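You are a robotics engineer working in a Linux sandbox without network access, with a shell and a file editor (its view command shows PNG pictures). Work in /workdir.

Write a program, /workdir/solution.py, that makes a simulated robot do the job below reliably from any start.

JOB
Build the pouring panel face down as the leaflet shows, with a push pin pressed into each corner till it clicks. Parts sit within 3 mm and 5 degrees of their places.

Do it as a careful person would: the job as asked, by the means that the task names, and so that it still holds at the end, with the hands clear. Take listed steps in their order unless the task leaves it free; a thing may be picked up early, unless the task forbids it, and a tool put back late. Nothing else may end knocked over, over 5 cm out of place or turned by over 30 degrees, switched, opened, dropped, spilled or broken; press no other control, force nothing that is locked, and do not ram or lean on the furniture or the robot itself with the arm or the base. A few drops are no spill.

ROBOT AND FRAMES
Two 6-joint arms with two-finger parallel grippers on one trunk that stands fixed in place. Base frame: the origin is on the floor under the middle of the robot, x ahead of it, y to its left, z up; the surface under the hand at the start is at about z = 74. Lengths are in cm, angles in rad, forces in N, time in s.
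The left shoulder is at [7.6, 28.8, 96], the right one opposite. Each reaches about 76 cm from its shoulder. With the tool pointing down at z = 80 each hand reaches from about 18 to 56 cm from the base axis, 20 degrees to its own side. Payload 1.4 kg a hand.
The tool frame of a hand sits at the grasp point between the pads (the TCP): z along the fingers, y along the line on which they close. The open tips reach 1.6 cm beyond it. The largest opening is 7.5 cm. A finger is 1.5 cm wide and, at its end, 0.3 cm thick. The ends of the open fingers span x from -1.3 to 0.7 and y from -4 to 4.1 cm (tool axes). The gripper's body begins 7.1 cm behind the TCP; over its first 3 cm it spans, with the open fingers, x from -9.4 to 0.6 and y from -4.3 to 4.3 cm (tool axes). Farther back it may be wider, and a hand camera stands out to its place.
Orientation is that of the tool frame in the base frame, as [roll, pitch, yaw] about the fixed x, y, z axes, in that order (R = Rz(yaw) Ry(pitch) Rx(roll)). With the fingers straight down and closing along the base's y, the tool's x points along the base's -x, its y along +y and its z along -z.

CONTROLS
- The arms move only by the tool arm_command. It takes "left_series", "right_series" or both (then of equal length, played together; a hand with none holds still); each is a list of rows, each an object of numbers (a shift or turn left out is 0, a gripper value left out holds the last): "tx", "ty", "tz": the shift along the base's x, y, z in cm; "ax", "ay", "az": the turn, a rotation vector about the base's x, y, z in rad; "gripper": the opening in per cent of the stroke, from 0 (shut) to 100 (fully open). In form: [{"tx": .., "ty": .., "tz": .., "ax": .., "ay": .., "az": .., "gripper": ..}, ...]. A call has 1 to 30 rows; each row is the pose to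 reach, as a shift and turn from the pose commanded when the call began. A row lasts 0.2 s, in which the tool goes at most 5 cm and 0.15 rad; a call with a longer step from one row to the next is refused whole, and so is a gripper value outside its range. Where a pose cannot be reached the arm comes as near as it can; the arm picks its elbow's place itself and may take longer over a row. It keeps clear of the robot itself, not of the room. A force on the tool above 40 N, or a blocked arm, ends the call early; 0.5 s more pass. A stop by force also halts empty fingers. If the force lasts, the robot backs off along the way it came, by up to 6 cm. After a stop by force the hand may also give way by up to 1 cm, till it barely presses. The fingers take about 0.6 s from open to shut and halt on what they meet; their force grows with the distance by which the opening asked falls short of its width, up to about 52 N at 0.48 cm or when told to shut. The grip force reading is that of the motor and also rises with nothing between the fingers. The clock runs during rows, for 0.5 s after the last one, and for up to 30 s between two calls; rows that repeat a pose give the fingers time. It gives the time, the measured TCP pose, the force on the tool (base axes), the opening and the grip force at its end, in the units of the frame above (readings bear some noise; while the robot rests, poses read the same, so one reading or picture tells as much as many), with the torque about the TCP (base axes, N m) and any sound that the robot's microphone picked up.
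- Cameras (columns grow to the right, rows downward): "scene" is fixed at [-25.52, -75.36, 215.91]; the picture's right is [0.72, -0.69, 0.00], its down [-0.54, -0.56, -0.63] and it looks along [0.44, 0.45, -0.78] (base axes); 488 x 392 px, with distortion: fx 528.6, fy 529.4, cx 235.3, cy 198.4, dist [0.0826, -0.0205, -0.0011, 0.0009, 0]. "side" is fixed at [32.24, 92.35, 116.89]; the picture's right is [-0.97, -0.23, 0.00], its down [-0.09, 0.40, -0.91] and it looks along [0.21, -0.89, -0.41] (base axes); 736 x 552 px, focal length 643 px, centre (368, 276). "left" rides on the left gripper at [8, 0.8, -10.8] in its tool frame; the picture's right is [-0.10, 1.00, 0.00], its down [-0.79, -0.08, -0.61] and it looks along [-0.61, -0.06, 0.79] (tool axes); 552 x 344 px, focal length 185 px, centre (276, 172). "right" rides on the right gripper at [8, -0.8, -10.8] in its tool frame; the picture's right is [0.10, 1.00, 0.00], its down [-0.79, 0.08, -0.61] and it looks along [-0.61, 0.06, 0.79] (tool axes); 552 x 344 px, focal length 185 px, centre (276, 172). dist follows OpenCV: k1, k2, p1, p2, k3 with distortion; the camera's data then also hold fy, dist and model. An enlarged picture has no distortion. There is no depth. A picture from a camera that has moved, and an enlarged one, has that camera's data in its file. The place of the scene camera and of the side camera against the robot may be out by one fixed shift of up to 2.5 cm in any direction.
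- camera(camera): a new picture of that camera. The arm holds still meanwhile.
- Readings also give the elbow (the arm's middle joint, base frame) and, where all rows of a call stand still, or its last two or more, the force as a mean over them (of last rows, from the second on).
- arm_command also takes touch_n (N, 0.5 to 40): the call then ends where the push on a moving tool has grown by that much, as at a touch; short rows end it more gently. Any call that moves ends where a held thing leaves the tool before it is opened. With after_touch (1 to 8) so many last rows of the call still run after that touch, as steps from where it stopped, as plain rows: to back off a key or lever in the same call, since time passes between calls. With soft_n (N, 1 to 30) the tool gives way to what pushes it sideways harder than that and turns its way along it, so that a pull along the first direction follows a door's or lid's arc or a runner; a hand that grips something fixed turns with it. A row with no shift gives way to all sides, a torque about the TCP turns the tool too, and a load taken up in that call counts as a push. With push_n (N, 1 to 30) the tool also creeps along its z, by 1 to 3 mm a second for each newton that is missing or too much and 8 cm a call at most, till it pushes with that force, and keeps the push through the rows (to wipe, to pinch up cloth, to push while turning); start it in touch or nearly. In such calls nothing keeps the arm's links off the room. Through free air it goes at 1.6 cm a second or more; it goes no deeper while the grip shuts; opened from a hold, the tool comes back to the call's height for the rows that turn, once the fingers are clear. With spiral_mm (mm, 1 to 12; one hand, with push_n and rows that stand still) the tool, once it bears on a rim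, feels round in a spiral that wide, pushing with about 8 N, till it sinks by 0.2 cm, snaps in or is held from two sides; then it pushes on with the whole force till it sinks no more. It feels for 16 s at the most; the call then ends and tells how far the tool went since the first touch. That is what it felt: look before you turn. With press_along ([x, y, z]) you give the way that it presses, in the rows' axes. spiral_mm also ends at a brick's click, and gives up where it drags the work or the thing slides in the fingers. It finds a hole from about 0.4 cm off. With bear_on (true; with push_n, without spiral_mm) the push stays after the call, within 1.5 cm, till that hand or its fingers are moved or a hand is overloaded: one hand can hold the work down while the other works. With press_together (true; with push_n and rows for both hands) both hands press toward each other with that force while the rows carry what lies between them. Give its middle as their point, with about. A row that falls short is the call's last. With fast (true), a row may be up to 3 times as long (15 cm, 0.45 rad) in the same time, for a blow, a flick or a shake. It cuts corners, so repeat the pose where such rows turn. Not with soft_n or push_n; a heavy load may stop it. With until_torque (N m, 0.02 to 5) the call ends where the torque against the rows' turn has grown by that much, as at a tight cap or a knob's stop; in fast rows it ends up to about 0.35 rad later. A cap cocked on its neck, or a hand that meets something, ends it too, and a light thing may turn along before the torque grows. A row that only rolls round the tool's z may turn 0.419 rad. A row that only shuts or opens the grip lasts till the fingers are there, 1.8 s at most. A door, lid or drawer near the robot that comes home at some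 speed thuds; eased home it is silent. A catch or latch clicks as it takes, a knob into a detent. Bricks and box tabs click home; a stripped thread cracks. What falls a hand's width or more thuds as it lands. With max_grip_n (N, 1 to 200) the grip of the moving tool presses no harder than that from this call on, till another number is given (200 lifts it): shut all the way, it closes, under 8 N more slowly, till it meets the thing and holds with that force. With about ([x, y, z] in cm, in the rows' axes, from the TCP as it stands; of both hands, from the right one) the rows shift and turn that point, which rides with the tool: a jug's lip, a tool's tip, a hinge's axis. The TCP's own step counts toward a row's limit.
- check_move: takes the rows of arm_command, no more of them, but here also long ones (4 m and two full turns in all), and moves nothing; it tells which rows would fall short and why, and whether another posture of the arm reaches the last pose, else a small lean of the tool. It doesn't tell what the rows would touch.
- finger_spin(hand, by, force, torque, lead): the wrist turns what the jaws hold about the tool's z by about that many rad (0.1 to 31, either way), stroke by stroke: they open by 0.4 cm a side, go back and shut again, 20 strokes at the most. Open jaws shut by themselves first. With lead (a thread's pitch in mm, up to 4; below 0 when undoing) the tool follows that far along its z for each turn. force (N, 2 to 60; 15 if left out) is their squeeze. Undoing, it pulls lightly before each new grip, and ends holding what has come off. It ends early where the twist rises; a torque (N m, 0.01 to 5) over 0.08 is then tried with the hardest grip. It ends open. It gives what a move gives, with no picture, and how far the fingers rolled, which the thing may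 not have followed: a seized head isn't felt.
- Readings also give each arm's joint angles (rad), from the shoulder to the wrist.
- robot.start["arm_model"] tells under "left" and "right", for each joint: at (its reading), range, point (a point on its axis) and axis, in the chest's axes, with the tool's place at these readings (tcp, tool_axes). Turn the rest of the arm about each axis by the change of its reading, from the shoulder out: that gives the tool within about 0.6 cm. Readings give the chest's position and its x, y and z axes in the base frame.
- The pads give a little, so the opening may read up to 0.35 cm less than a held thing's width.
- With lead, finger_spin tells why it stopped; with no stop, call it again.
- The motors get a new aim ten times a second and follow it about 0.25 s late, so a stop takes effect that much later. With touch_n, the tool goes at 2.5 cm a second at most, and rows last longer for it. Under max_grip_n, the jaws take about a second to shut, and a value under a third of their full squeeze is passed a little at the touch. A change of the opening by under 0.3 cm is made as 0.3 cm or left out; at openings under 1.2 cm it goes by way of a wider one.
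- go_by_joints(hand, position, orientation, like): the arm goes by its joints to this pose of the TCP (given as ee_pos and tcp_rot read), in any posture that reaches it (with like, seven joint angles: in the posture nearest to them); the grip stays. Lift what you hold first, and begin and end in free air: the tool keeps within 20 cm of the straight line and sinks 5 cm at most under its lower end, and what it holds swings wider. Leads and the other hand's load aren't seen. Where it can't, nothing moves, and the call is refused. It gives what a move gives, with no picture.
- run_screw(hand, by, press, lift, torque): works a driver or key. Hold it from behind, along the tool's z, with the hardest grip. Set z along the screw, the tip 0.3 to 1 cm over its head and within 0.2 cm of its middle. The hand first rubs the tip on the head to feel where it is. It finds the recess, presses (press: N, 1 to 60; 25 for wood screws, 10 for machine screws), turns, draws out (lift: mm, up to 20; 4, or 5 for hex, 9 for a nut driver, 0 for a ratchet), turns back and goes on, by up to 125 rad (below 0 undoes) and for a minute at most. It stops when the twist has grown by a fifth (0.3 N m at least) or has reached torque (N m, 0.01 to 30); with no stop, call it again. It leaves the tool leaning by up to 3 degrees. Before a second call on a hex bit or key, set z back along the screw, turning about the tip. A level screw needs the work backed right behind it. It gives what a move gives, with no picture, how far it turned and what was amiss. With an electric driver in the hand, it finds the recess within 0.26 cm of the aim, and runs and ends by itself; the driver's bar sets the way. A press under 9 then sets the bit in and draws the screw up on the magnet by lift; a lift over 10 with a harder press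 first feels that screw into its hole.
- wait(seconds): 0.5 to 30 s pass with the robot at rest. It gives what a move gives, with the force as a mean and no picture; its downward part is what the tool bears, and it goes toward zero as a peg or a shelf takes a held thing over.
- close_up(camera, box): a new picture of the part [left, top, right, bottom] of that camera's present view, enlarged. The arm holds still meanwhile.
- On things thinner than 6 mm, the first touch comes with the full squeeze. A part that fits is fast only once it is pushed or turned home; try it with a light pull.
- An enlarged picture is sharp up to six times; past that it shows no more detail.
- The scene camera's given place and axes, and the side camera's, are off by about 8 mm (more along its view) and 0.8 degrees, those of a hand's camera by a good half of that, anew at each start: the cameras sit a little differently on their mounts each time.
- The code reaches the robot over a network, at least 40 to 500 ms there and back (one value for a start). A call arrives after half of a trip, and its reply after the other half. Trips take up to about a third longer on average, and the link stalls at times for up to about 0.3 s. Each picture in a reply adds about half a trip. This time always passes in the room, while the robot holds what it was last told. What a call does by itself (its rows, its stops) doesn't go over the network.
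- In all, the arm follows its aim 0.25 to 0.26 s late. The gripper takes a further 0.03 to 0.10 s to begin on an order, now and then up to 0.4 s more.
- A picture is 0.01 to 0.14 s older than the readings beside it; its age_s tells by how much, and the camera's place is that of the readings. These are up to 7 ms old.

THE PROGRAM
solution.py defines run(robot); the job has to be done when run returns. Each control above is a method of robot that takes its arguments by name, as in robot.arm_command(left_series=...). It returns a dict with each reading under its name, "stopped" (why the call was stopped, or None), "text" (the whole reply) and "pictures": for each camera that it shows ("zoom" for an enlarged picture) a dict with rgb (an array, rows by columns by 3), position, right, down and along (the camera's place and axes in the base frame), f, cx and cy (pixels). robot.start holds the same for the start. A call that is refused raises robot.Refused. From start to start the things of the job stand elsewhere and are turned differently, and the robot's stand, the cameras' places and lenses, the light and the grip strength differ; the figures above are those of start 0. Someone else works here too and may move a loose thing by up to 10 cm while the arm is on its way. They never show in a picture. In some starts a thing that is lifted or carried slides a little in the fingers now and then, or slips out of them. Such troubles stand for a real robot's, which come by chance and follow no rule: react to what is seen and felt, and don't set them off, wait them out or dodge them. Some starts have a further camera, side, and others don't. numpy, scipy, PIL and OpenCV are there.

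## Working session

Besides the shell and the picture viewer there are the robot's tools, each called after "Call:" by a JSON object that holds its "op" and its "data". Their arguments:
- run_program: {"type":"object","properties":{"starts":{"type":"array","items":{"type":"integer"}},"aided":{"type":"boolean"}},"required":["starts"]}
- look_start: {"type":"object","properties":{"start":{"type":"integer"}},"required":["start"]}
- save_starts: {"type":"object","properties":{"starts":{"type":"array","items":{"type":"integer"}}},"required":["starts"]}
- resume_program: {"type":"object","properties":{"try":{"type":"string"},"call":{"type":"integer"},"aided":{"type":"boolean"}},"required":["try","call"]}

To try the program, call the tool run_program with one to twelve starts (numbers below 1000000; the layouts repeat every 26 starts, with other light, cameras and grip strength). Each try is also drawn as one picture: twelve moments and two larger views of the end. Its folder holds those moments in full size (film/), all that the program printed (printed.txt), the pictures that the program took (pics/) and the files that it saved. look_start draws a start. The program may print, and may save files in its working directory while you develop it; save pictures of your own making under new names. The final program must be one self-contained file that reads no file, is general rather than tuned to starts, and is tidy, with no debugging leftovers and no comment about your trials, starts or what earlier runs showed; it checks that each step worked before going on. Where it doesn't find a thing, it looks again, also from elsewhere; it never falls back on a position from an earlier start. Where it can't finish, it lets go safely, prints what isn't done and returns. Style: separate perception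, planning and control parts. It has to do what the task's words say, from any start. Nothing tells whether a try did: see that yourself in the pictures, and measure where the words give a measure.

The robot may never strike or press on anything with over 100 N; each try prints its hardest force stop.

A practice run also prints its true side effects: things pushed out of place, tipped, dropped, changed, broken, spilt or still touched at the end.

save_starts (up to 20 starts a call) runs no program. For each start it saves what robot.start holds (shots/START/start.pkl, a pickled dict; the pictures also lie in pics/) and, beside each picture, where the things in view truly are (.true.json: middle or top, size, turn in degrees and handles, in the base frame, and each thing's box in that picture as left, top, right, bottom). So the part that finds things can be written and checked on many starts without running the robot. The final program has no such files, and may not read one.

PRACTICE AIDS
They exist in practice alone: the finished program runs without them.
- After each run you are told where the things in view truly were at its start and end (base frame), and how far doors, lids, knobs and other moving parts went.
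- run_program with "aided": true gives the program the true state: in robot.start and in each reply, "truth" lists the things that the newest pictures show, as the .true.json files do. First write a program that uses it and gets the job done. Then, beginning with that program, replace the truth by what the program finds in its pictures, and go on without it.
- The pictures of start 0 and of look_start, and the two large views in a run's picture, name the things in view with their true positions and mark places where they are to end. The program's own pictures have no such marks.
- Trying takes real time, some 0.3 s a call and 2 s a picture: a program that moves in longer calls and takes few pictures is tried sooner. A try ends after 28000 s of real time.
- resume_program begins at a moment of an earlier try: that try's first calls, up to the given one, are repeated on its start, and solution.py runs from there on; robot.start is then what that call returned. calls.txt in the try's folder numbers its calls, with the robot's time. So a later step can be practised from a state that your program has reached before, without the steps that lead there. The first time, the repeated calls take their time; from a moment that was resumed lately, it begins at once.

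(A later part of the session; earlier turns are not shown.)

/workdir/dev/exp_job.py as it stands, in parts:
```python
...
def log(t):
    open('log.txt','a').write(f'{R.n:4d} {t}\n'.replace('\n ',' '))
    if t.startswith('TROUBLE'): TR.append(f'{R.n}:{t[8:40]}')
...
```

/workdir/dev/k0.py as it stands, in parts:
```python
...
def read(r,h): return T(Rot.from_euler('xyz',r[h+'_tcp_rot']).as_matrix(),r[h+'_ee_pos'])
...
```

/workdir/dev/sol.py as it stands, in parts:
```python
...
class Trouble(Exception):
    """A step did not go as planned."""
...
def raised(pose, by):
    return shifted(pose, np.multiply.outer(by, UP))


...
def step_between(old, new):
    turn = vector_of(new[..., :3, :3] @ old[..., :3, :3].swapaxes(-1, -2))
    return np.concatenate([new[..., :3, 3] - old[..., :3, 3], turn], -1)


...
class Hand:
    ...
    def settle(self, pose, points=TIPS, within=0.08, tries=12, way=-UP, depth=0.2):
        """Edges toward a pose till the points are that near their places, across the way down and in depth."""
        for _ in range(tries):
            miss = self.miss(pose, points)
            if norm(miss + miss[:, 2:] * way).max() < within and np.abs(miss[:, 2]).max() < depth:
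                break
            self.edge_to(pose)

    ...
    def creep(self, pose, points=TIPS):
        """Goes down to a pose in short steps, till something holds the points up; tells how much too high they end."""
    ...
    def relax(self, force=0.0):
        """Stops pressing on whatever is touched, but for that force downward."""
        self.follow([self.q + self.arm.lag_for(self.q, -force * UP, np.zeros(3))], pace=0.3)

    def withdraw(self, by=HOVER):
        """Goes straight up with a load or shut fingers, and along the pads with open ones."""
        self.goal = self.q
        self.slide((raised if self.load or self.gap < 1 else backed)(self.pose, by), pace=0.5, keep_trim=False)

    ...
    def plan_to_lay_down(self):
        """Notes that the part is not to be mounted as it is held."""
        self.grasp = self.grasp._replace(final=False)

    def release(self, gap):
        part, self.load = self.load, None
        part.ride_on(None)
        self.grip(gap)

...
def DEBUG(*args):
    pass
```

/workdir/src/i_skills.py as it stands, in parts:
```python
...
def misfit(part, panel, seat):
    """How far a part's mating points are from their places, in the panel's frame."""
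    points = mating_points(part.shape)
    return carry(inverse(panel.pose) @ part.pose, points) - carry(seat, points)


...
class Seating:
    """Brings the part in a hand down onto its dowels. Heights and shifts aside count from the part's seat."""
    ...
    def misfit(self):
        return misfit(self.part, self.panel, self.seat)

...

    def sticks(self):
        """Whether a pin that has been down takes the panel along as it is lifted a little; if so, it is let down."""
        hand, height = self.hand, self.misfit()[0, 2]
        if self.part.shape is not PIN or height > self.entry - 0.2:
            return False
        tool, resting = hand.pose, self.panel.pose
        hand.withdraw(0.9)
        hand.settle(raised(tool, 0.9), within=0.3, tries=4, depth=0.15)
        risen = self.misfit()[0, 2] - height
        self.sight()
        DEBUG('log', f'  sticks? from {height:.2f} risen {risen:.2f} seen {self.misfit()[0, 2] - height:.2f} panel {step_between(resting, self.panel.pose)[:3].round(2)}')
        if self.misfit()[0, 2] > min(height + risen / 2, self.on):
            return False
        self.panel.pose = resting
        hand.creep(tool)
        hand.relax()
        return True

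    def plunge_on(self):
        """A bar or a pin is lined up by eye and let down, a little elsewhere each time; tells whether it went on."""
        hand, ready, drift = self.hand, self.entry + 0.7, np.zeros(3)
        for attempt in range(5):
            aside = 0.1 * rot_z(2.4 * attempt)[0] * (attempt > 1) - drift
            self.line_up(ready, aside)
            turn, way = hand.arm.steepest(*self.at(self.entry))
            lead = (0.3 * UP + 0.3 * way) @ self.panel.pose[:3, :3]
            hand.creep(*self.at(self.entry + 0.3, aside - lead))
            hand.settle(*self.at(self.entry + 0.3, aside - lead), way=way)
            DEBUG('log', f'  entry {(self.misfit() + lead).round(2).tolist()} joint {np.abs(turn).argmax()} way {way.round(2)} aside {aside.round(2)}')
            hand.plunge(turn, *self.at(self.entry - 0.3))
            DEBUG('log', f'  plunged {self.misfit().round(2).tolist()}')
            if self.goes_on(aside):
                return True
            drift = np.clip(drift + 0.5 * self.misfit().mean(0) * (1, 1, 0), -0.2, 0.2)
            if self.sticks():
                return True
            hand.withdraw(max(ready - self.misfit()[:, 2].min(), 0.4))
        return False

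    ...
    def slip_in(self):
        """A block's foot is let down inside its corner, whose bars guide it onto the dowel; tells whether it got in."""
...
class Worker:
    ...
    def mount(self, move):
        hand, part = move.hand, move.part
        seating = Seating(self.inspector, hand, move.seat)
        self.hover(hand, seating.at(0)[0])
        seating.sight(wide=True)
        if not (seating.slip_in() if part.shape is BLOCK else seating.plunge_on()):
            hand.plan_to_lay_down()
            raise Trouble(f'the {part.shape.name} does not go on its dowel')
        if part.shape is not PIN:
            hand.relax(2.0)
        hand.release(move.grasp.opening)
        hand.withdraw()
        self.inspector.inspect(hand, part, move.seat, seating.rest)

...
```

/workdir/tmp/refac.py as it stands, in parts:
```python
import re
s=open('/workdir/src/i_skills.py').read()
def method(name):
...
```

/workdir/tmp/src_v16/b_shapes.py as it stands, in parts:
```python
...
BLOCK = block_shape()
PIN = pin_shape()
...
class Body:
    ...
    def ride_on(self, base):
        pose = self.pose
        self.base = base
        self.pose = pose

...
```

```bash
cd /workdir && cp -r src tmp/src_v17 && python3 - <<'EOF'
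p='src/i_skills.py'; s=open(p).read()
old=s[s.index("    def sticks(self):"):s.index("    def plunge_on(self):")]
new='''    def sticks(self):
        """Whether a pin that has been down takes the panel along as it is lifted a little; if so, it is let down."""
        hand, height = self.hand, self.misfit()[0, 2]
        if self.part.shape is not PIN or height > self.on:
            return False
        tool, resting = hand.pose, self.panel.pose
        hand.withdraw(0.9)
        hand.settle(raised(tool, 0.9), within=0.3, tries=4, depth=0.15)
        risen = self.misfit()[0, 2] - height
        with contextlib.suppress(Trouble):      # a lifted panel may fail the checks
            self.sight()
            DEBUG('log', f'  sticks? from {height:.2f} risen {risen:.2f} seen {self.misfit()[0, 2] - height:.2f} panel {step_between(resting, self.panel.pose)[:3].round(2)}')
            if self.misfit()[0, 2] > min(height + risen / 2, self.on):
                return False
        self.panel.pose = resting
        hand.creep(tool)
        hand.relax()
        return True

    def leave_wedged(self):
        """Lets go of a pin that is far enough down to be wedged, since lifting it would take the panel along."""
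        if self.part.shape is PIN and self.misfit()[0, 2] < self.rest + 0.05:
            DEBUG('log', f'  left wedged {self.misfit().round(2).tolist()}')
            self.hand.release(self.hand.grasp.opening)
            self.part.ride_on(self.panel)
            self.part.local = raised(self.seat, self.rest)

'''
s=s.replace(old,new)
old='''        if not (seating.slip_in() if part.shape is BLOCK else seating.plunge_on()):
            hand.plan_to_lay_down()
'''
new='''        try:
            seated = seating.slip_in() if part.shape is BLOCK else seating.plunge_on()
        except Trouble:
            seating.leave_wedged()
            raise
        if not seated:
            hand.plan_to_lay_down()
'''
assert old in s
s=s.replace(old,new)
open(p,'w').write(s)
EOF
cat > dev/exp_force.py <<'EOF'
"""the job, with the recovery paths forced"""
from exp_job import *
import exp_job as E
real_push=sol.Seating.bears_a_push; real_sight=sol.Seating.sight; CNT=[0]
def push(self):
    if not getattr(self,'forced',False) and CNT[0]<5:
        self.forced=True; CNT[0]+=1
        keep=sol.SETTING_FORCES; sol.SETTING_FORCES=(2.5,5,6.5,0)
        r=real_push(self); sol.SETTING_FORCES=keep
        kind=CNT[0]%2
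        E.log(f'FORCED kind {kind} (was {r})')
        if kind==1: raise sol.Trouble('forced')
        self.fail_sight=self.misfit()[0,2]<0.82
        return False
    return real_push(self)
def sight(self,wide=False):
    real_sight(self,wide)
    if getattr(self,'fail_sight',False):
        self.fail_sight=False; E.log('FORCED sight'); raise sol.Trouble('forced sight')
sol.Seating.bears_a_push=push; sol.Seating.sight=sight
EOF
python3 dev/build.py exp_force && python3 -c "
import sys; sys.path.insert(0,'dev'); import exp_force" && grep -n "def ride_on" -A8 src/b_shapes.py; grep -n "def free_seats" -A14 src/f_plan.py
```

```text
288:    def ride_on(self, base):
289-        pose = self.pose
290-        self.base = base
291-        self.pose = pose
292-
293-    @property
294-    def middle(self):
295-        return carry(self.pose, self.shape.middle)
296-
200:def free_seats(scene, shape):
201-    taken = [part.local[:3, 3] for part in scene.mounted(shape)]
202-    return [seat for seat in SEATS[shape] if all(norm(seat[0, :3, 3] - place) > 3 for place in taken)]
203-
204-
205-def backed(tool, by):
206-    """The tool pose drawn up by so much, within the plane of its pads."""
207-    across = tool[..., :3, 1]
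208-    return shifted(tool, by * unit(UP - across * across[..., 2:]))
209-
210-
211-def hand_fits(scene, arm, tool, opening, *ignored):
212-    """Whether the open hand is clear there and on its way down; the tips may come down to a surface."""
213-    skin = hand_shape(opening, arm.side).skin
214-    tips = skin[:, 2] > -1.25
```

Call:
{"op": "run_program", "data": {"starts": [300,296,297,298,299,301]}}

```text
start 300: the program ran to its end; ended at 1194 s after 759 calls; force stops 0; side effects: none; picture: runs/080_start300/film.png
truly, at the start (base frame, cm): long bar middle [50.1, 27.7, 75.0], turned -1.0 degrees; short bar middle [44.7, -13.5, 75.0], turned -2.0 degrees; long bar middle [50.7, 34.5, 75.0], turned 7.0 degrees; short bar middle [42.6, -18.8, 75.0], turned -5.0 degrees; corner block middle [33.8, 44.5, 74.9], turned -125.0 degrees; corner block middle [48.2, 48.3, 74.9], turned -136.0 degrees; corner block middle [41.3, -29.2, 74.9], turned -93.0 degrees; corner block middle [77.2, -13.9, 74.9], turned 55.0 degrees; blue push pin middle [73.2, -26.2, 75.2], turned -5.0 degrees; blue push pin middle [54.3, -41.6, 75.2], turned -110.0 degrees; blue push pin middle [52.1, -25.9, 75.2], turned -36.0 degrees; blue push pin middle [65.2, -10.5, 75.2], turned -131.0 degrees; birch panel middle [47.0, 7.0, 75.9], turned -90.0 degrees
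truly, at the end (base frame, cm): long bar middle [56.1, 7.0, 75.9], turned -90.0 degrees; short bar middle [47.2, -4.6, 75.9], turned 0.0 degrees; long bar middle [38.1, 6.9, 75.9], turned -90.0 degrees; short bar middle [47.1, 18.6, 75.9], turned 0.0 degrees; corner block middle [54.4, 17.0, 76.4], turned 0.0 degrees; corner block middle [39.7, 16.9, 76.4], turned 91.0 degrees; corner block middle [54.4, -2.9, 76.4], turned -90.0 degrees; corner block middle [77.5, -9.2, 74.9], turned 50.0 degrees; blue push pin middle [45.6, -12.5, 75.2], turned 40.0 degrees; blue push pin middle [54.3, -41.6, 75.2], turned -110.0 degrees; blue push pin middle [52.1, -25.9, 75.2], turned -36.0 degrees; blue push pin middle [47.6, -28.9, 75.2], turned -22.0 degrees
LEFT {'corner block': 1, 'push pin': 4} real 742 troubles ['702:a corner block is not where it w', '727:there is no way for a corner blo', '731:there is no way for a corner blo', '741:there is no way for a corner blo', '745:there is no way for a corner blo', '749:there is no way for a corner blo', '753:there is no way for a corner blo', '757:there is no way for a corner blo']

start 296: the program ran to its end; ended at 1738 s after 1134 calls; force stops 0; side effects: none; picture: runs/080_start296/film.png
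truly, at the start (base frame, cm): long bar middle [47.8, 32.3, 75.0], turned 2.0 degrees; short bar middle [44.4, -5.8, 75.0], turned 8.0 degrees; long bar middle [46.7, 37.1, 75.0], turned 2.0 degrees; short bar middle [71.3, -18.9, 75.0], turned 122.0 degrees; corner block middle [41.4, 44.5, 74.9], turned 34.0 degrees; corner block middle [53.4, 44.0, 74.9], turned 33.0 degrees; corner block middle [35.2, -23.1, 74.9], turned 142.0 degrees; corner block middle [56.3, -37.2, 74.9], turned -102.0 degrees; blue push pin middle [58.5, -10.2, 75.4], turned 119.0 degrees; blue push pin middle [63.9, 14.4, 75.2], turned 152.0 degrees; blue push pin middle [51.3, -12.5, 75.2], turned -45.0 degrees; blue push pin middle [61.9, 5.0, 75.2], turned 55.0 degrees; birch panel middle [47.0, 12.0, 75.9], turned -90.0 degrees
truly, at the end (base frame, cm): long bar middle [53.1, 11.6, 75.9], turned -89.0 degrees; short bar middle [44.3, 0.1, 75.9], turned 0.0 degrees; long bar middle [35.2, 11.5, 75.9], turned -89.0 degrees; short bar middle [44.1, 23.1, 75.9], turned 1.0 degrees; corner block middle [51.4, 21.6, 76.4], turned 0.0 degrees; corner block middle [36.7, 21.4, 76.4], turned 90.0 degrees; corner block middle [36.9, 1.6, 76.4], turned -180.0 degrees; corner block middle [51.6, 1.7, 76.4], turned -88.0 degrees; blue push pin middle [35.2, 23.0, 78.4], turned -91.0 degrees; blue push pin middle [53.1, 23.1, 78.4], turned -144.0 degrees; blue push pin middle [35.4, 0.0, 78.4], turned -74.0 degrees; blue push pin middle [53.3, 0.1, 78.4], turned -120.0 degrees
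LEFT {} real 1017 troubles ['310:a short bar is not where it was', '773:forced', '948:forced']

start 297: the program ran to its end; ended at 1439 s after 1033 calls; force stops 0; side effects: none; picture: runs/080_start297/film.png
truly, at the start (base frame, cm): long bar middle [43.5, 31.9, 75.0], turned -2.0 degrees; short bar middle [34.1, -9.2, 75.0], turned 170.0 degrees; long bar middle [32.8, 39.1, 75.0], turned -11.0 degrees; short bar middle [26.1, -24.4, 75.0], turned -128.0 degrees; corner block middle [30.1, 51.0, 74.9], turned -61.0 degrees; corner block middle [46.8, 48.0, 74.9], turned 64.0 degrees; corner block middle [65.2, -19.9, 74.9], turned -164.0 degrees; corner block middle [43.5, -21.9, 74.9], turned 77.0 degrees; blue push pin middle [54.2, 12.1, 75.2], turned 175.0 degrees; blue push pin middle [45.8, -35.8, 75.2], turned -154.0 degrees; blue push pin middle [59.4, -10.0, 75.2], turned -79.0 degrees; blue push pin middle [55.4, -27.5, 75.2], turned -121.0 degrees; birch panel middle [37.0, 12.0, 75.9], turned -90.0 degrees
truly, at the end (base frame, cm): long bar middle [45.9, 11.8, 75.9], turned -90.0 degrees; short bar middle [36.9, 23.3, 75.9], turned -180.0 degrees; long bar middle [28.0, 11.7, 75.9], turned -90.0 degrees; short bar middle [37.0, 0.2, 75.9], turned -180.0 degrees; corner block middle [44.3, 1.9, 76.4], turned -90.0 degrees; corner block middle [44.3, 21.7, 76.4], turned 0.0 degrees; corner block middle [29.6, 21.6, 76.4], turned 90.0 degrees; corner block middle [29.6, 1.8, 76.4], turned -180.0 degrees; blue push pin middle [28.0, 0.2, 78.5], turned 69.0 degrees; blue push pin middle [45.9, 0.3, 78.4], turned -164.0 degrees; blue push pin middle [27.9, 23.2, 78.4], turned -63.0 degrees; blue push pin middle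 [45.8, 23.3, 78.4], turned 84.0 degrees
LEFT {} real 825 troubles ['555:forced', '714:forced', '883:forced']

start 298: the program ran to its end; ended at 2029 s after 1188 calls; force stops 0; side effects: none; picture: runs/080_start298/film.png
truly, at the start (base frame, cm): long bar middle [59.2, 52.2, 75.0], turned 3.0 degrees; short bar middle [42.0, -2.3, 75.0], turned 19.0 degrees; long bar middle [45.6, 43.5, 75.0], turned -4.0 degrees; short bar middle [56.1, -33.9, 75.0], turned -150.0 degrees; corner block middle [47.1, 36.3, 74.9], turned 170.0 degrees; corner block middle [45.6, 66.3, 74.9], turned -144.0 degrees; corner block middle [50.8, -11.6, 74.9], turned 170.0 degrees; corner block middle [49.0, -21.7, 74.9], turned 134.0 degrees; blue push pin middle [68.0, 2.3, 75.2], turned -166.0 degrees; blue push pin middle [65.6, -8.0, 75.2], turned 1.0 degrees; blue push pin middle [31.9, -18.0, 75.2], turned -165.0 degrees; blue push pin middle [77.6, -16.7, 75.2], turned -40.0 degrees; birch panel middle [47.0, 17.0, 75.9], turned -90.0 degrees
truly, at the end (base frame, cm): long bar middle [37.7, 16.4, 75.9], turned -89.0 degrees; short bar middle [46.4, 28.1, 75.9], turned 1.0 degrees; long bar middle [55.6, 16.7, 75.9], turned -89.0 degrees; short bar middle [46.9, 5.0, 75.9], turned -179.0 degrees; corner block middle [53.8, 26.7, 76.4], turned 1.0 degrees; corner block middle [39.0, 26.3, 76.4], turned 91.0 degrees; corner block middle [39.5, 6.5, 76.4], turned -178.0 degrees; corner block middle [54.3, 6.8, 76.4], turned -89.0 degrees; blue push pin middle [55.3, 28.3, 78.4], turned -125.0 degrees; blue push pin middle [38.0, 4.9, 78.4], turned 114.0 degrees; blue push pin middle [37.4, 27.8, 78.4], turned -75.0 degrees; blue push pin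 middle [55.9, 5.3, 78.4], turned -162.0 degrees
LEFT {} real 1083 troubles ['769:forced', '968:forced', '1130:forced']

start 299: the program ran to its end; ended at 1884 s after 1300 calls; force stops 0; side effects: none; picture: runs/080_start299/film.png
truly, at the start (base frame, cm): long bar middle [49.0, 36.5, 75.0], turned 177.0 degrees; short bar middle [46.5, -3.3, 75.0], turned 5.0 degrees; long bar middle [64.7, 55.9, 75.0], turned -78.0 degrees; short bar middle [40.3, -10.3, 75.0], turned 0.0 degrees; corner block middle [54.1, 48.2, 74.9], turned -32.0 degrees; corner block middle [42.1, 49.6, 74.9], turned -84.0 degrees; corner block middle [36.6, -23.8, 74.9], turned -98.0 degrees; corner block middle [66.8, 12.3, 74.9], turned -99.0 degrees; blue push pin middle [46.0, -27.9, 75.2], turned -75.0 degrees; blue push pin middle [64.5, 23.8, 75.2], turned -107.0 degrees; blue push pin middle [74.3, -7.0, 75.2], turned 44.0 degrees; blue push pin middle [61.9, -28.2, 75.2], turned -58.0 degrees; birch panel middle [47.0, 17.0, 75.9], turned -90.0 degrees
truly, at the end (base frame, cm): long bar middle [55.5, 16.8, 75.9], turned 89.0 degrees; short bar middle [46.3, 5.4, 75.9], turned -1.0 degrees; long bar middle [37.6, 17.2, 75.9], turned -91.0 degrees; short bar middle [46.8, 28.5, 75.9], turned -1.0 degrees; corner block middle [53.7, 6.9, 76.4], turned -91.0 degrees; corner block middle [54.2, 26.7, 76.4], turned -1.0 degrees; corner block middle [39.5, 27.0, 76.4], turned 89.0 degrees; corner block middle [39.0, 7.2, 76.4], turned 179.0 degrees; blue push pin middle [37.3, 5.7, 78.4], turned -105.0 degrees; blue push pin middle [55.7, 28.3, 78.4], turned 91.0 degrees; blue push pin middle [55.2, 5.3, 78.4], turned -164.0 degrees; blue push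 pin middle [37.8, 28.7, 78.4], turned -156.0 degrees
LEFT {} real 1162 troubles ['838:forced', '857:the push pin is not to be seen i', '1026:forced', '1175:forced', '1258:a push pin is not to be seen on ']

start 301: the program ran to its end; ended at 1425 s after 951 calls; force stops 0; side effects: none; picture: runs/080_start301/film.png
truly, at the start (base frame, cm): long bar middle [49.2, 29.9, 75.0], turned -24.0 degrees; short bar middle [27.2, -12.6, 75.0], turned 99.0 degrees; long bar middle [36.6, 40.8, 75.0], turned 2.0 degrees; short bar middle [62.8, -32.7, 75.0], turned 70.0 degrees; corner block middle [38.0, 56.2, 74.9], turned -105.0 degrees; corner block middle [60.2, 15.5, 74.9], turned 26.0 degrees; corner block middle [28.0, -28.7, 74.9], turned -21.0 degrees; corner block middle [38.2, -15.5, 74.9], turned -117.0 degrees; blue push pin middle [61.3, 0.0, 75.2], turned 164.0 degrees; blue push pin middle [40.6, -26.1, 75.2], turned 148.0 degrees; blue push pin middle [50.0, -26.1, 75.2], turned -120.0 degrees; blue push pin middle [58.0, -11.0, 75.2], turned -50.0 degrees; birch panel middle [42.0, 7.0, 75.9], turned -90.0 degrees
truly, at the end (base frame, cm): long bar middle [32.9, 7.1, 75.9], turned -90.0 degrees; short bar middle [41.8, 18.7, 75.9], turned -180.0 degrees; long bar middle [50.8, 7.1, 75.9], turned -90.0 degrees; short bar middle [41.9, -4.4, 75.9], turned 0.0 degrees; corner block middle [49.2, 17.1, 76.4], turned 0.0 degrees; corner block middle [34.5, 17.0, 76.4], turned 90.0 degrees; corner block middle [34.6, -2.8, 76.4], turned -180.0 degrees; corner block middle [49.3, -2.7, 76.4], turned -89.0 degrees; blue push pin middle [50.7, 18.7, 78.4], turned 108.0 degrees; blue push pin middle [50.9, -4.3, 78.4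], turned -95.0 degrees; blue push pin middle [33.0, -4.4, 78.4], turned -86.0 degrees; blue push pin middle [32.8, 18.6, 78.4], turned -96.0 degrees
LEFT {} real 803 troubles ['536:forced', '658:forced', '808:forced']
```

```bash
cd /workdir; grep -E "fetch|pick|TROUBLE|look |touch|drawn|mount|lay |pull" runs/080_start300/log.txt | sed -E 's/ q \[.*//; s/ +/ /g' | cut -c1-170 | head -90
```

```text
 68 look 0 left [36. 20. 97.] 2 1 4 2 1
 74 look 1 left [ 38. -14. 95.] 2 1 5 3 1
 79 look 2 left [48. 8. 98.] 2 1 5 4 1
 81 look 3 left [ 47. 45. 100.] 2 1 5 4 1
 87 look 4 right [ 52. -15. 97.] 2 1 5 4 1
 92 look 5 right [ 55. -40. 103.] 2 1 5 4 1
 97 look 6 right [38. 13. 94.] 2 1 5 4 1
 104 look 7 left [51. 42. 98.] 2 1 5 4 1
 108 look 8 left [58. 27. 94.] 2 1 5 4 1
 114 look 9 left [42. 2. 99.] 2 1 5 4 1
 117 look 10 left [ 55. 38. 101.] 2 1 5 4 1
 122 look 11 right [ 54. -30. 96.] 2 1 5 4 1
 126 look 12 right [ 51. -36. 93.] 2 1 5 4 1
 130 look 13 right [52. -0. 88.] 2 1 5 4 1
 138 look 14 left [ 44. 48. 101.] 2 1 5 4 1
 142 look 15 left [44. 5. 98.] 2 1 5 4 1
 144 look 16 left [ 60. 33. 101.] 2 1 5 4 1
 149 look 17 left [37. -8. 94.] 2 1 5 4 1
 152 look 18 left [51. 52. 87.] 2 1 5 4 1
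 155 look 19 right [ 53. -56. 92.] 2 1 5 4 1
 157 look 20 right [ 59. -24. 95.] 2 1 5 4 1
 161 look 21 right [48. -9. 99.] 2 2 5 4 1
 161 pick rake left long bar for [ 78. -15. 75.] cost -1.5
 179 fetch corner block [ 78.1 -14.6 75.1] by [-0. 6.4 0. ] cost -1.8 bar x [ 0.99 0. -0.1 ] z [0.05 0.87 0.5 ]
 191 touch miss [[-0.1, -0.0, -0.2], [-0.2, -0.1, -0.4]]
 212 drawn miss [[0.1, -0.0, 0.1], [0.1, -0.1, 0.2]]
 214 lay long bar left cost 2.9 from [ 69. -14. 81.] to [49. 7. 75.] relay True
 224 pick rake right long bar for [ 74. -27. 75.] cost -15.0
 244 fetch push pin [ 74.1 -26.9 75.3] by [-8. -9.5 0. ] cost -15.4 bar x [-0.75 0.63 0.21] z [-0.18 -0.5 0.85]
 257 touch miss [[-0.1, 0.0, -0.1], [-0.1, 0.1, -0.1]]
 296 drawn miss [[0.0, 0.0, -0.0], [0.0, 0.1, -0.0]]
 302 look 0 right [ 46. -36. 92.] 2 2 4 4 1
 302 mount long bar right cost 1.9 from [ 46. -32. 87.] to [39. 7. 75.] relay False
 328 pick long bar left cost 0.4 from [51. 27. 75.] to [57. 7. 75.] relay False
 345 mount long bar left cost 0.1 from [50. 27. 80.] to [57. 7. 75.] relay False
 375 pick short bar right cost 1.0 from [ 46. -14. 75.] to [48. -5. 75.] relay False
 392 mount short bar right cost 1.0 from [ 45. -14. 79.] to [48. -5. 75.] relay False
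 431 pick far push pin right cost 3.5 from [ 66. -11. 75.] to [ 48. -28. 75.]
 450 lay push pin right cost 2.9 from [ 66. -11. 79.] to [ 48. -28. 75.] relay True
 461 pick far push pin right cost 5.2 from [ 66. -34. 75.] to [ 51. -35. 75.]
 478 lay push pin right cost 5.5 from [ 65. -34. 79.] to [ 45. -15. 75.] relay True
 489 pick short bar left cost 3.0 from [ 43. -19. 75.] to [48. 18. 75.] relay False
 511 mount short bar left cost 1.0 from [ 43. -19. 80.] to [48. 18. 75.] relay False
 536 pick corner block right cost 0.4 from [ 42. -30. 75.] to [55. -3. 75.] relay False
 552 mount corner block right cost 0.3 from [ 42. -30. 80.] to [55. -3. 75.] relay False
 590 pick corner block left cost 0.5 from [35. 44. 75.] to [56. 16. 75.] relay False
 607 mount corner block left cost 0.3 from [35. 44. 80.] to [56. 16. 75.] relay False
 646 pick corner block left cost 1.7 from [49. 48. 75.] to [41. 17. 75.] relay False
 665 mount corner block left cost 1.7 from [49. 48. 79.] to [41. 17. 75.] relay False
 699 pick corner block right cost 1.8 from [ 38. -15. 75.] to [41. -3. 75.] relay False
 702 TROUBLE a corner block is not where it was
 708 look 0 right [ 35. -13. 94.] 2 2 3 4 1
 713 look 1 right [42. -4. 99.] 2 2 3 4 1
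 717 look 2 right [52. -0. 88.] 2 2 3 4 1
 723 look 3 right [38. 13. 93.] 2 2 3 4 1
 727 look 4 right [ 58. -24. 93.] 2 2 4 4 1
 727 TROUBLE there is no way for a corner block
 731 look 0 right [ 52. -15. 96.] 2 2 4 4 1
 731 TROUBLE there is no way for a corner block
 736 look 0 right [ 49. -14. 97.] 2 2 3 4 1
 741 look 1 right [ 52. -15. 96.] 2 2 4 4 1
 741 TROUBLE there is no way for a corner block
 745 look 0 right [ 52. -15. 96.] 2 2 4 4 1
 745 TROUBLE there is no way for a corner block
 749 look 0 right [ 52. -15. 96.] 2 2 4 4 1
 749 TROUBLE there is no way for a corner block
 753 look 0 right [ 52. -15. 96.] 2 2 4 4 1
 753 TROUBLE there is no way for a corner block
 757 look 0 right [ 52. -15. 96.] 2 2 4 4 1
 757 TROUBLE there is no way for a corner block
```

```bash
cd /workdir && for s in 296 297 298 299 301; do echo == $s; grep -E "FORCED|wedged|refind|sticks|TROUBLE|  ! " runs/080_start$s/log.txt | grep -v "click" | sed -E 's/ +/ /g' | cut -c1-110 | tr '\n' ';'; echo; done
```

```text
== 296
 310 TROUBLE a short bar is not where it was; 772 FORCED kind 1 (was True); 772 left wedged [[-0.02, -0.01, 0.75]]; 773 TROUBLE forced; 801 ! snap | None; 845 FORCED kind 0 (was True); 850 sticks? from 0.87 risen 0.92 seen 0.81 panel [ 0.11 -0.11 0.11]; 906 ! snap | None; 947 FORCED kind 1 (was True); 947 left wedged [[0.09, -0.03, 0.71]]; 948 TROUBLE forced; 981 ! snap | None;1058 FORCED kind 0 (was True);1064 sticks? from 0.98 risen 1.08 seen 0.86 panel [-0.12 0.06 0.19];1128 ! snap | None;
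== 297
 555 FORCED kind 1 (was True); 555 TROUBLE forced; 575 FORCED kind 0 (was True); 581 sticks? from 0.99 risen 0.86 seen 0.71 panel [-0.1 0.08 0.14]; 639 ! snap | None; 714 FORCED kind 1 (was True); 714 TROUBLE forced; 736 FORCED kind 0 (was True); 740 sticks? from 0.90 risen 0.79 seen 0.66 panel [0.06 0.03 0.12]; 798 ! snap | None; 882 FORCED kind 1 (was True); 882 left wedged [[-0.01, 0.05, 0.9]]; 883 TROUBLE forced; 909 ! snap | None;1027 ! snap | None;
== 298
 768 FORCED kind 1 (was False); 768 left wedged [[0.11, 0.28, 0.62]]; 769 TROUBLE forced; 805 ! snap | None; 853 FORCED kind 0 (was True); 858 sticks? from 0.93 risen 0.84 seen 0.70 panel [ 0.01 -0.06 0.14]; 920 ! snap | None; 968 FORCED kind 1 (was True); 968 TROUBLE forced; 993 FORCED kind 0 (was True); 999 FORCED sight;1046 ! snap | None;1130 FORCED kind 1 (was True);1130 TROUBLE forced;1182 ! snap | None;
== 299
 838 FORCED kind 1 (was True); 838 TROUBLE forced; 857 TROUBLE the push pin is not to be seen in the fingers; 918 FORCED kind 0 (was True); 924 sticks? from 0.89 risen 1.17 seen 1.06 panel [0.01 0.07 0.11]; 982 ! snap | None;1026 FORCED kind 1 (was True);1026 TROUBLE forced;1053 FORCED kind 0 (was True);1059 FORCED sight;1093 ! snap | None;1174 FORCED kind 1 (was True);1174 left wedged [[-0.06, 0.09, 0.86]];1175 TROUBLE forced;1207 ! snap | None;1258 TROUBLE a push pin is not to be seen on its seat;1294 ! snap | None;
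== 301
 536 FORCED kind 1 (was True); 536 TROUBLE forced; 560 FORCED kind 0 (was True); 566 FORCED sight; 612 ! snap | None; 658 FORCED kind 1 (was True); 658 TROUBLE forced; 684 FORCED kind 0 (was True); 690 FORCED sight; 724 ! snap | None; 807 FORCED kind 1 (was True); 807 left wedged [[-0.02, 0.07, 0.86]]; 808 TROUBLE forced; 838 ! snap | None; 945 ! snap | None;
```

```bash
cd /workdir && sed -n 255,547p src/f_plan.py
```

```text
def by_cost(options):
    return sorted(filter(None, options), key=lambda option: option.cost)


def cheapest_of(options):
    return next(iter(by_cost(options)), None)


def lowest_of(costs, count):
    """The indices of up to so many of the lowest costs that are finite."""
    return [k for k in np.argsort(costs)[:count] if np.isfinite(costs[k])]


class Planner:
    """Finds the cheapest way for a part to a seat, laying it down to take it anew up to twice on the way."""

    def __init__(self, scene, hands):
        self.scene, self.hands = scene, hands
        self.failures = {hand: [] for hand in hands}     # tool poses

    @contextlib.contextmanager
    def attempt(self, hand, tool):
        """Remembers where a hand was working if the enclosed step fails."""
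        self.failures[hand].append(tool)
        yield
        self.failures[hand].pop()

    def effort(self, hand, tools):
        """The strain of working at each tool pose and of coming to it; more where a step has failed before."""
        arm = hand.arm
        cost = np.maximum(*(strain(arm, arm.motors_for(backed(tools, by), rough=True)) for by in (0, HOVER)))
        for failed in self.failures[hand]:
            cost += 2 * np.exp(-((tools - failed) ** 2 * (2, 2, 2, 0.1)).sum((-1, -2)))
        return cost

    def distance(self, places):
        """How far each place is from the nearer arm."""
        return np.min([norm((places - hand.arm.root)[..., :2]) for hand in self.hands], axis=0)

    def spots(self, part):
        """Frames with level room for a part all round: not before the panel, and on it only if the part is due."""
        scene, relief = self.scene, Relief(self.scene.without(part))
        x, y, yaw = np.random.default_rng(0).uniform((20, -55, 0), (62, 62, 2 * np.pi), (30000, 3)).T
        places = np.c_[x, y, relief.heights[relief.cells(np.c_[x, y, 0 * x])]]
        frames = flat_pose(*places.T, yaw)
        points = carry(frames @ level_pose(part.shape), part.shape.skin[::7])
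        cells, berth = relief.cells(points), 1.2 if part.shape in BARS else 1.8
        level = relief.around(berth)[cells].max(1) - relief.around(berth, cv2.erode)[cells].min(1) < 0.1
        hull = ConvexHull(scene.extent).equations
        on_table = (places[:, 2] < TABLE_Z + 0.05) & ((places[:, :2] @ hull[:, :2].T + hull[:, 2]).max(1) < -2.5)
        on_panel = (np.abs(places[:, 2] - PANEL_Z) < 0.1) & (part.shape is scene.due() and part.pose[2, 2] > -0.5)
        x, y, _ = np.moveaxis(carry(inverse(scene.panel.pose), points), -1, 0)
        before = ((x < -PANEL_HALF[0]) & (np.abs(y) < PANEL_HALF[1] + 2)).any(1)
        return frames[level & (on_table | on_panel) & ~before & (self.distance(places) < FAR - 2)][:2500]

    def plan(self, part, seats, relays):
        """The first move of the cheapest way with one of these numbers of relays, or None."""
        scene, held = self.scene, part.base in self.hands
        if (part.base.grasp if held else grasps_for(part)[0]).tilt is not None:
            return self.set_down(part)
        pairs = [(hand, grasp) for hand in self.hands for grasp in GRASPS[part.shape]]
        starts, start_cost = leeway(part)
        if held:
            pairs.append((part.base, self.present_grasp(part)))
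            starts, start_cost = starts[:1], start_cost[:1]
        seats = np.vstack(seats)
        goals = scene.panel.pose @ seats
        poses = np.vstack([starts, goals] + ([self.spots(part) @ level_pose(part.shape)] if any(relays) else []))
        begin, end, spots = np.split(np.arange(len(poses)), np.cumsum([len(starts), len(goals)]))
        cost = np.array([self.effort(hand, poses @ grasp.pose) + grasp.cost / 2 for hand, grasp in pairs])
        cost[:, begin] += start_cost
        cost[np.ix_([grasp.exact for _, grasp in pairs], begin[1:])] = np.inf
        cost[:, end] += 0.1 * (PANEL_HALF[0] - (goals - scene.panel.pose)[:, 0, 3])
        cost[:, spots] += 0.004 * norm(poses[spots, :2, 3] - scene.panel.pose[:2, 3])
        cost[np.ix_([not grasp.final for _, grasp in pairs], end)] = np.inf
        if held:
            cost[:, 0] = np.r_[np.full(len(pairs) - 1, np.inf), 0]
        checked = {(len(pairs) - 1, 0)} if held else set()
        for _ in range(1500):
            total, chain = self.cheapest(cost, begin, end, spots, relays)
            if not np.isfinite(total):
                return None
            for pair, pose in [step for step in chain if step not in checked]:
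                hand, grasp = pairs[pair]
                if not hand_fits(scene, hand.arm, poses[pose] @ grasp.pose, grasp.opening, part):
                    cost[pair, pose] = np.inf
                    break
                checked.add((pair, pose))
            else:
                (pair, first), (_, second) = chain[:2]
                hand, grasp = pairs[pair]
                seat = seats[second - len(starts)] if len(chain) == 2 else None
                return Move(total, part, hand, grasp, poses[first] @ grasp.pose, poses[second], seat)
        return None

    @staticmethod
    def present_grasp(part):
        """How a part is held; it still does for mounting if it is much like one of the grasps for that."""
        pose, planned = inverse(part.local), part.base.grasp
        steps = step_between(pose, np.array([grasp.pose for grasp in GRASPS[part.shape] if grasp.final]))
        final = planned.final and np.any((norm(steps[:, :3]) < 1.3) & (norm(steps[:, 3:]) < 0.45))
        return planned._replace(pose=pose, cost=0.0, final=final)

    @staticmethod
    def cheapest(cost, begin, end, spots, relays):
        """The cheapest chain of (pair, pose) through the table of costs, and its total."""
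        arrive, leave, between = cost[:, begin].min(1), cost[:, end].min(1), cost[:, spots]
        layers, totals = [], [arrive + leave]
        for _ in range(max(relays) if len(spots) else 0):
            laid = arrive[:, None] + between
            taken = laid.min(0) + RELAY_COST + between
            layers.append((laid, taken))
            arrive = taken.min(1)
            totals.append(arrive + leave)
        totals = np.where(np.isin(range(len(totals)), relays)[:, None], totals, np.inf)
        count, pair = np.unravel_index(totals.argmin(), totals.shape)
        chain = [(pair, end[cost[pair, end].argmin()])]
        for laid, taken in reversed(layers[:count]):
            spot = taken[pair].argmin()
            chain.append((pair, spots[spot]))
            pair = laid[:, spot].argmin()
            chain.append((pair, spots[spot]))
        chain.append((pair, begin[cost[pair, begin].argmin()]))
        return totals.min(), chain[::-1]

    def next_move(self, parts, seats, direct=True):
        """The cheapest first move of any of these parts; with direct, a cheap one without relays will do."""
        for relays in ([0], [0, 1, 2]) if direct else ([1, 2],):
            move = cheapest_of(self.plan(part, seats, relays) for part in parts)
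            if any(relays) or (move and move.cost < 2 * RELAY_COST):
                return move

    def set_down(self, part):
        """The easiest move that lays a part down anywhere, tilted as its grasp asks or else as it is held; or None."""
        spots, moves, options = self.spots(part), self.holds(part), []
        if part.base in self.hands:
            as_held = raised(rested(part.shape, rot_z(-yaw_of(part.pose)) @ part.pose[:3, :3]), 0.5)
            moves.append(moves[0]._replace(cost=20.0, grasp=moves[0].grasp._replace(tilt=as_held)))
        for move in moves:
            poses = spots @ (level_pose(part.shape) if move.grasp.tilt is None else move.grasp.tilt)
            costs = move.cost + self.effort(move.hand, poses @ move.grasp.pose)
            costs += 0.01 * norm(poses[:, :3, 3] - part.middle)
            options += [move._replace(cost=costs[k], put=poses[k]) for k in lowest_of(costs, 80)]
        for move in by_cost(options):
            if hand_fits(self.scene, move.hand.arm, move.put @ move.grasp.pose, move.grasp.opening, part):
                return move
        return None

    def press_pose(self, pin, busy):
        """The hand and the tool pose to press a standing pin home: pads on its head, tips over its flange."""
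        yaw, lean = grid(np.arange(0, 360, 10) * DEG, np.arange(0, 36, 5) * DEG)
        tools = tool_pose(pin.pose[:3, 3] + 1.85 * UP, yaw, lean) @ make_pose(at=-PRESS_POINT)
        options = []
        for hand in self.hands:
            costs = self.effort(hand, tools) + lean + 0.7 * (hand is not busy)
            for k in np.flatnonzero(np.isfinite(costs)):
                q = hand.arm.motors_for(tools[k])
                lag = hand.arm.lag_for(q, -PRESS_FORCE * UP, PRESS_POINT)
                options.append((costs[k] + strain(hand.arm, q + lag) + 40 * lag[3:] @ lag[3:], hand, tools[k]))
        for cost, hand, tool in sorted(options, key=lambda option: option[0]):
            if np.isfinite(cost) and hand_fits(self.scene, hand.arm, tool, 4.0, pin):
                return hand, tool
        raise Trouble('no hand can press a pin')

    def takes(self, part, *ignored):
        """The moves that take a part at ease, one for each hand and grasp that will do; the cheapest first."""
        grasps = grasps_for(part)
        starts, start_cost = leeway(part)
        tools = starts @ np.array([grasp.pose for grasp in grasps])[:, None]
        costs = np.array([self.effort(hand, tools) for hand in self.hands]) + start_cost
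        costs += [[grasp.cost / 2] for grasp in grasps]
        costs[:, [grasp.exact for grasp in grasps], 1:] = np.inf
        while costs.min() < EASY:
            side, kind, start = best = np.unravel_index(costs.argmin(), costs.shape)
            move = Move(costs[best], part, self.hands[side], grasps[kind], tools[kind, start], part.pose, None)
            costs[best] = np.inf
            if hand_fits(self.scene, move.hand.arm, move.take, move.grasp.opening, part, *ignored):
                costs[side, kind] = np.inf
                yield move

    def holds(self, part):
        """The ways to hold a part: as it is held, or else as it can be taken."""
        if part.base in self.hands:
            return [Move(0.0, part, part.base, self.present_grasp(part), None, None, None)]
        return list(self.takes(part))

    def within_reach(self, shape, pose):
        """Whether a part could be taken at a pose, once the other loose parts are out of the way."""
        return any(self.takes(Body(shape, pose), *(part for kind in PARTS for part in self.scene.loose(kind))))

    def stranded(self):
        return [part for part in self.scene.lying() if not self.within_reach(part.shape, part.pose)]

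    def remoteness(self, part):
        """A map of how far a part would have to slide from each place, around the other things, to be well in reach."""
        relief = Relief(self.scene.without(part, *(hand.load for hand in self.hands)))
        toll = 1.5 * (relief.around(3.6 if part.shape is BLOCK else 2.4) > TABLE_Z + 0.5)
        left = 99.0 * ((self.distance(relief.PLACES) > (54 if part.shape in BARS else 60)) | (toll > 0))
        steps = relief.STEP * np.hypot(*np.indices((5, 5)) - 2)
        for _ in range(45):
            left = np.minimum(left, grey_erosion(left, structure=-steps) + toll)
        return left

    def rake_shifts(self, part, way, remoteness):
        """The rake's shifts along a way that bring a part nearer or into reach however it turns, with their gains."""
        turns = np.array((-10, 10) if part.shape in BARS else (0, 60, 120)) * DEG
        skin, loads = carry(part.pose, part.shape.skin[::3]), [hand.load for hand in self.hands]
        needed, found = min(self.scene.room(skin, part, *loads), 0.6) - 0.1, []
        for length in np.arange(1, 12):
            before, after = (remoteness[Relief.cells(part.middle + far * way)] for far in (0, length))
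            if after > before + 6 or self.scene.room(skin + (length + 0.7) * way, part, *loads) < needed:
                break
            if length in (3, 5, 8, 11):
                poses = shifted(swung(part.pose, part.middle, turns), (length - 0.7) * way)
                reached = np.mean([self.within_reach(part.shape, pose) for pose in poses])
                gain = before - after + reached * (3 + 0.6 * after) - 0.1 * length
                found += [(gain, (length + RUN_UP) * way)] if gain > 1 else []
        return found

    def stroke_is_clear(self, stroke, room):
        """Whether bar and hand keep that far from the other things on their way down, along and up."""
        bar, grasp, arm = stroke.move.part, stroke.move.grasp, stroke.move.hand.arm
        fingers = hand_shape(round(grasp.width, 1), arm.side).skin[::2]
        points = np.vstack([carry(inverse(grasp.pose), bar.shape.skin), fingers])
        along = shifted(stroke.start @ grasp.pose, np.linspace(stroke.shift, 0 * stroke.shift, 7))
        above = [raised(along[-1], 2.5), backed(raised(along[-1], 1.0), HOVER), raised(along[0], HOVER)]
        return all(self.scene.clearance(carry(tool, points), bar, stroke.part) > room for tool in [*along, *above])

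    def best_stroke(self, part, holds):
        """The best stroke at a part, with a bar held by one of these moves; or None."""
        options, remoteness = [], self.remoteness(part)
        heights = Relief(self.scene.without(part, *(move.part for move in holds))).around(0.4)

        def price(move, poses, sweep):
            points = carry(poses, move.part.shape.skin[::4])
            below = np.max([heights[Relief.cells(points + by)] for by in np.linspace(0 * sweep, sweep, 4)], 0)
            room = (points[..., 2] - below).min(1)
            return np.where(room > 0.0, self.effort(move.hand, poses @ move.grasp.pose) + 1.5 * (room < 0.4), np.inf)

        for way in rot_z(np.arange(0, 360, 10) * DEG)[:, 0]:
            shifts = self.rake_shifts(part, way, remoteness)
            for move in holds if shifts else []:
                poses, costs = rake_poses(move.part, move.grasp.pose, part, way)
                costs += move.cost + 2 * price(move, poses, shifts[0][1])
                best = lowest_of(costs, 12)
                for gain, shift in shifts if best else []:
                    totals = costs[best] - gain + price(move, shifted(poses[best], shift), -shift)
                    options += [Stroke(total, move, part, pose, shift)
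                                for total, pose in zip(totals, poses[best]) if total < 2]
        options = by_cost(options)[:4000]
        return next((stroke for room in (0.44, 0.2) for stroke in options if self.stroke_is_clear(stroke, room)), None)

    def strokes(self):
        """The best stroke for each part out of reach; the bar in hand is preferred, and next a bar that is due."""
        bars, strokes = self.scene.loose(LONG_BAR) + self.scene.loose(SHORT_BAR), []
        for part in self.stranded():
            holds = {}
            for bar in [bar for bar in bars if bar is not part]:
                detour = 0 if bar.base else any(hand.load for hand in self.hands) + (bar.shape is not self.scene.due())
                for move in self.holds(bar):
                    *axes, along = move.grasp.pose[0] * np.sign(move.grasp.pose[0, 3])
                    near = norm((part.middle - move.hand.arm.root)[:2]) < 86
                    if near and move.grasp.tilt is None and along > 4:
                        kind = move.hand, bar.shape, round(along), *np.round(axes, 2)
                        holds[kind] = cheapest_of([holds.get(kind), move._replace(cost=move.cost / 3 + detour)])
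            strokes.append(self.best_stroke(part, holds.values()))
        return list(filter(None, strokes))

    def panel_goal(self):
        """Where to draw the panel, or None: on its mat, and so near that the far pins can be pressed firmly."""
        scene, panel = self.scene, self.scene.panel
        far = self.distance(carry(scene.mat.pose, DOWELS @ np.eye(2, 3))).max()
        step = step_between(panel.pose, shifted(scene.mat.pose, (-np.clip(far - 54.5, 0, 4.2), 0, PANEL_Z - TABLE_Z)))
        goal, assembly = panel.pose, scene.assembly()
        needed = min(scene.room(carry(goal, PANEL.skin), *assembly), 0.5) - 0.1
        for pose in (nudged(panel.pose, share * step) for share in np.linspace(0.1, 1, 10)):
            if scene.room(carry(pose, PANEL.skin), *assembly) < needed:
                break
            goal = pose
        return goal if norm(carry(goal, PANEL.skin) - carry(panel.pose, PANEL.skin)).max() > 2.6 else None

    def panel_move(self, goal):
        """The move that draws the panel to a goal by one of the bars on it, or None."""
        scene, options = self.scene, []
        for bar in scene.mounted(LONG_BAR) + scene.mounted(SHORT_BAR):
            for move in self.takes(bar):
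                tool = goal @ inverse(scene.panel.pose) @ move.take
                cost = move.cost + self.effort(move.hand, tool) + 0.1 * abs(move.grasp.pose[0, 3])
                if np.isfinite(cost) and hand_fits(scene, move.hand.arm, tool, move.grasp.opening, *scene.assembly()):
                    options.append(move._replace(cost=cost, put=goal))
        return cheapest_of(options)
```

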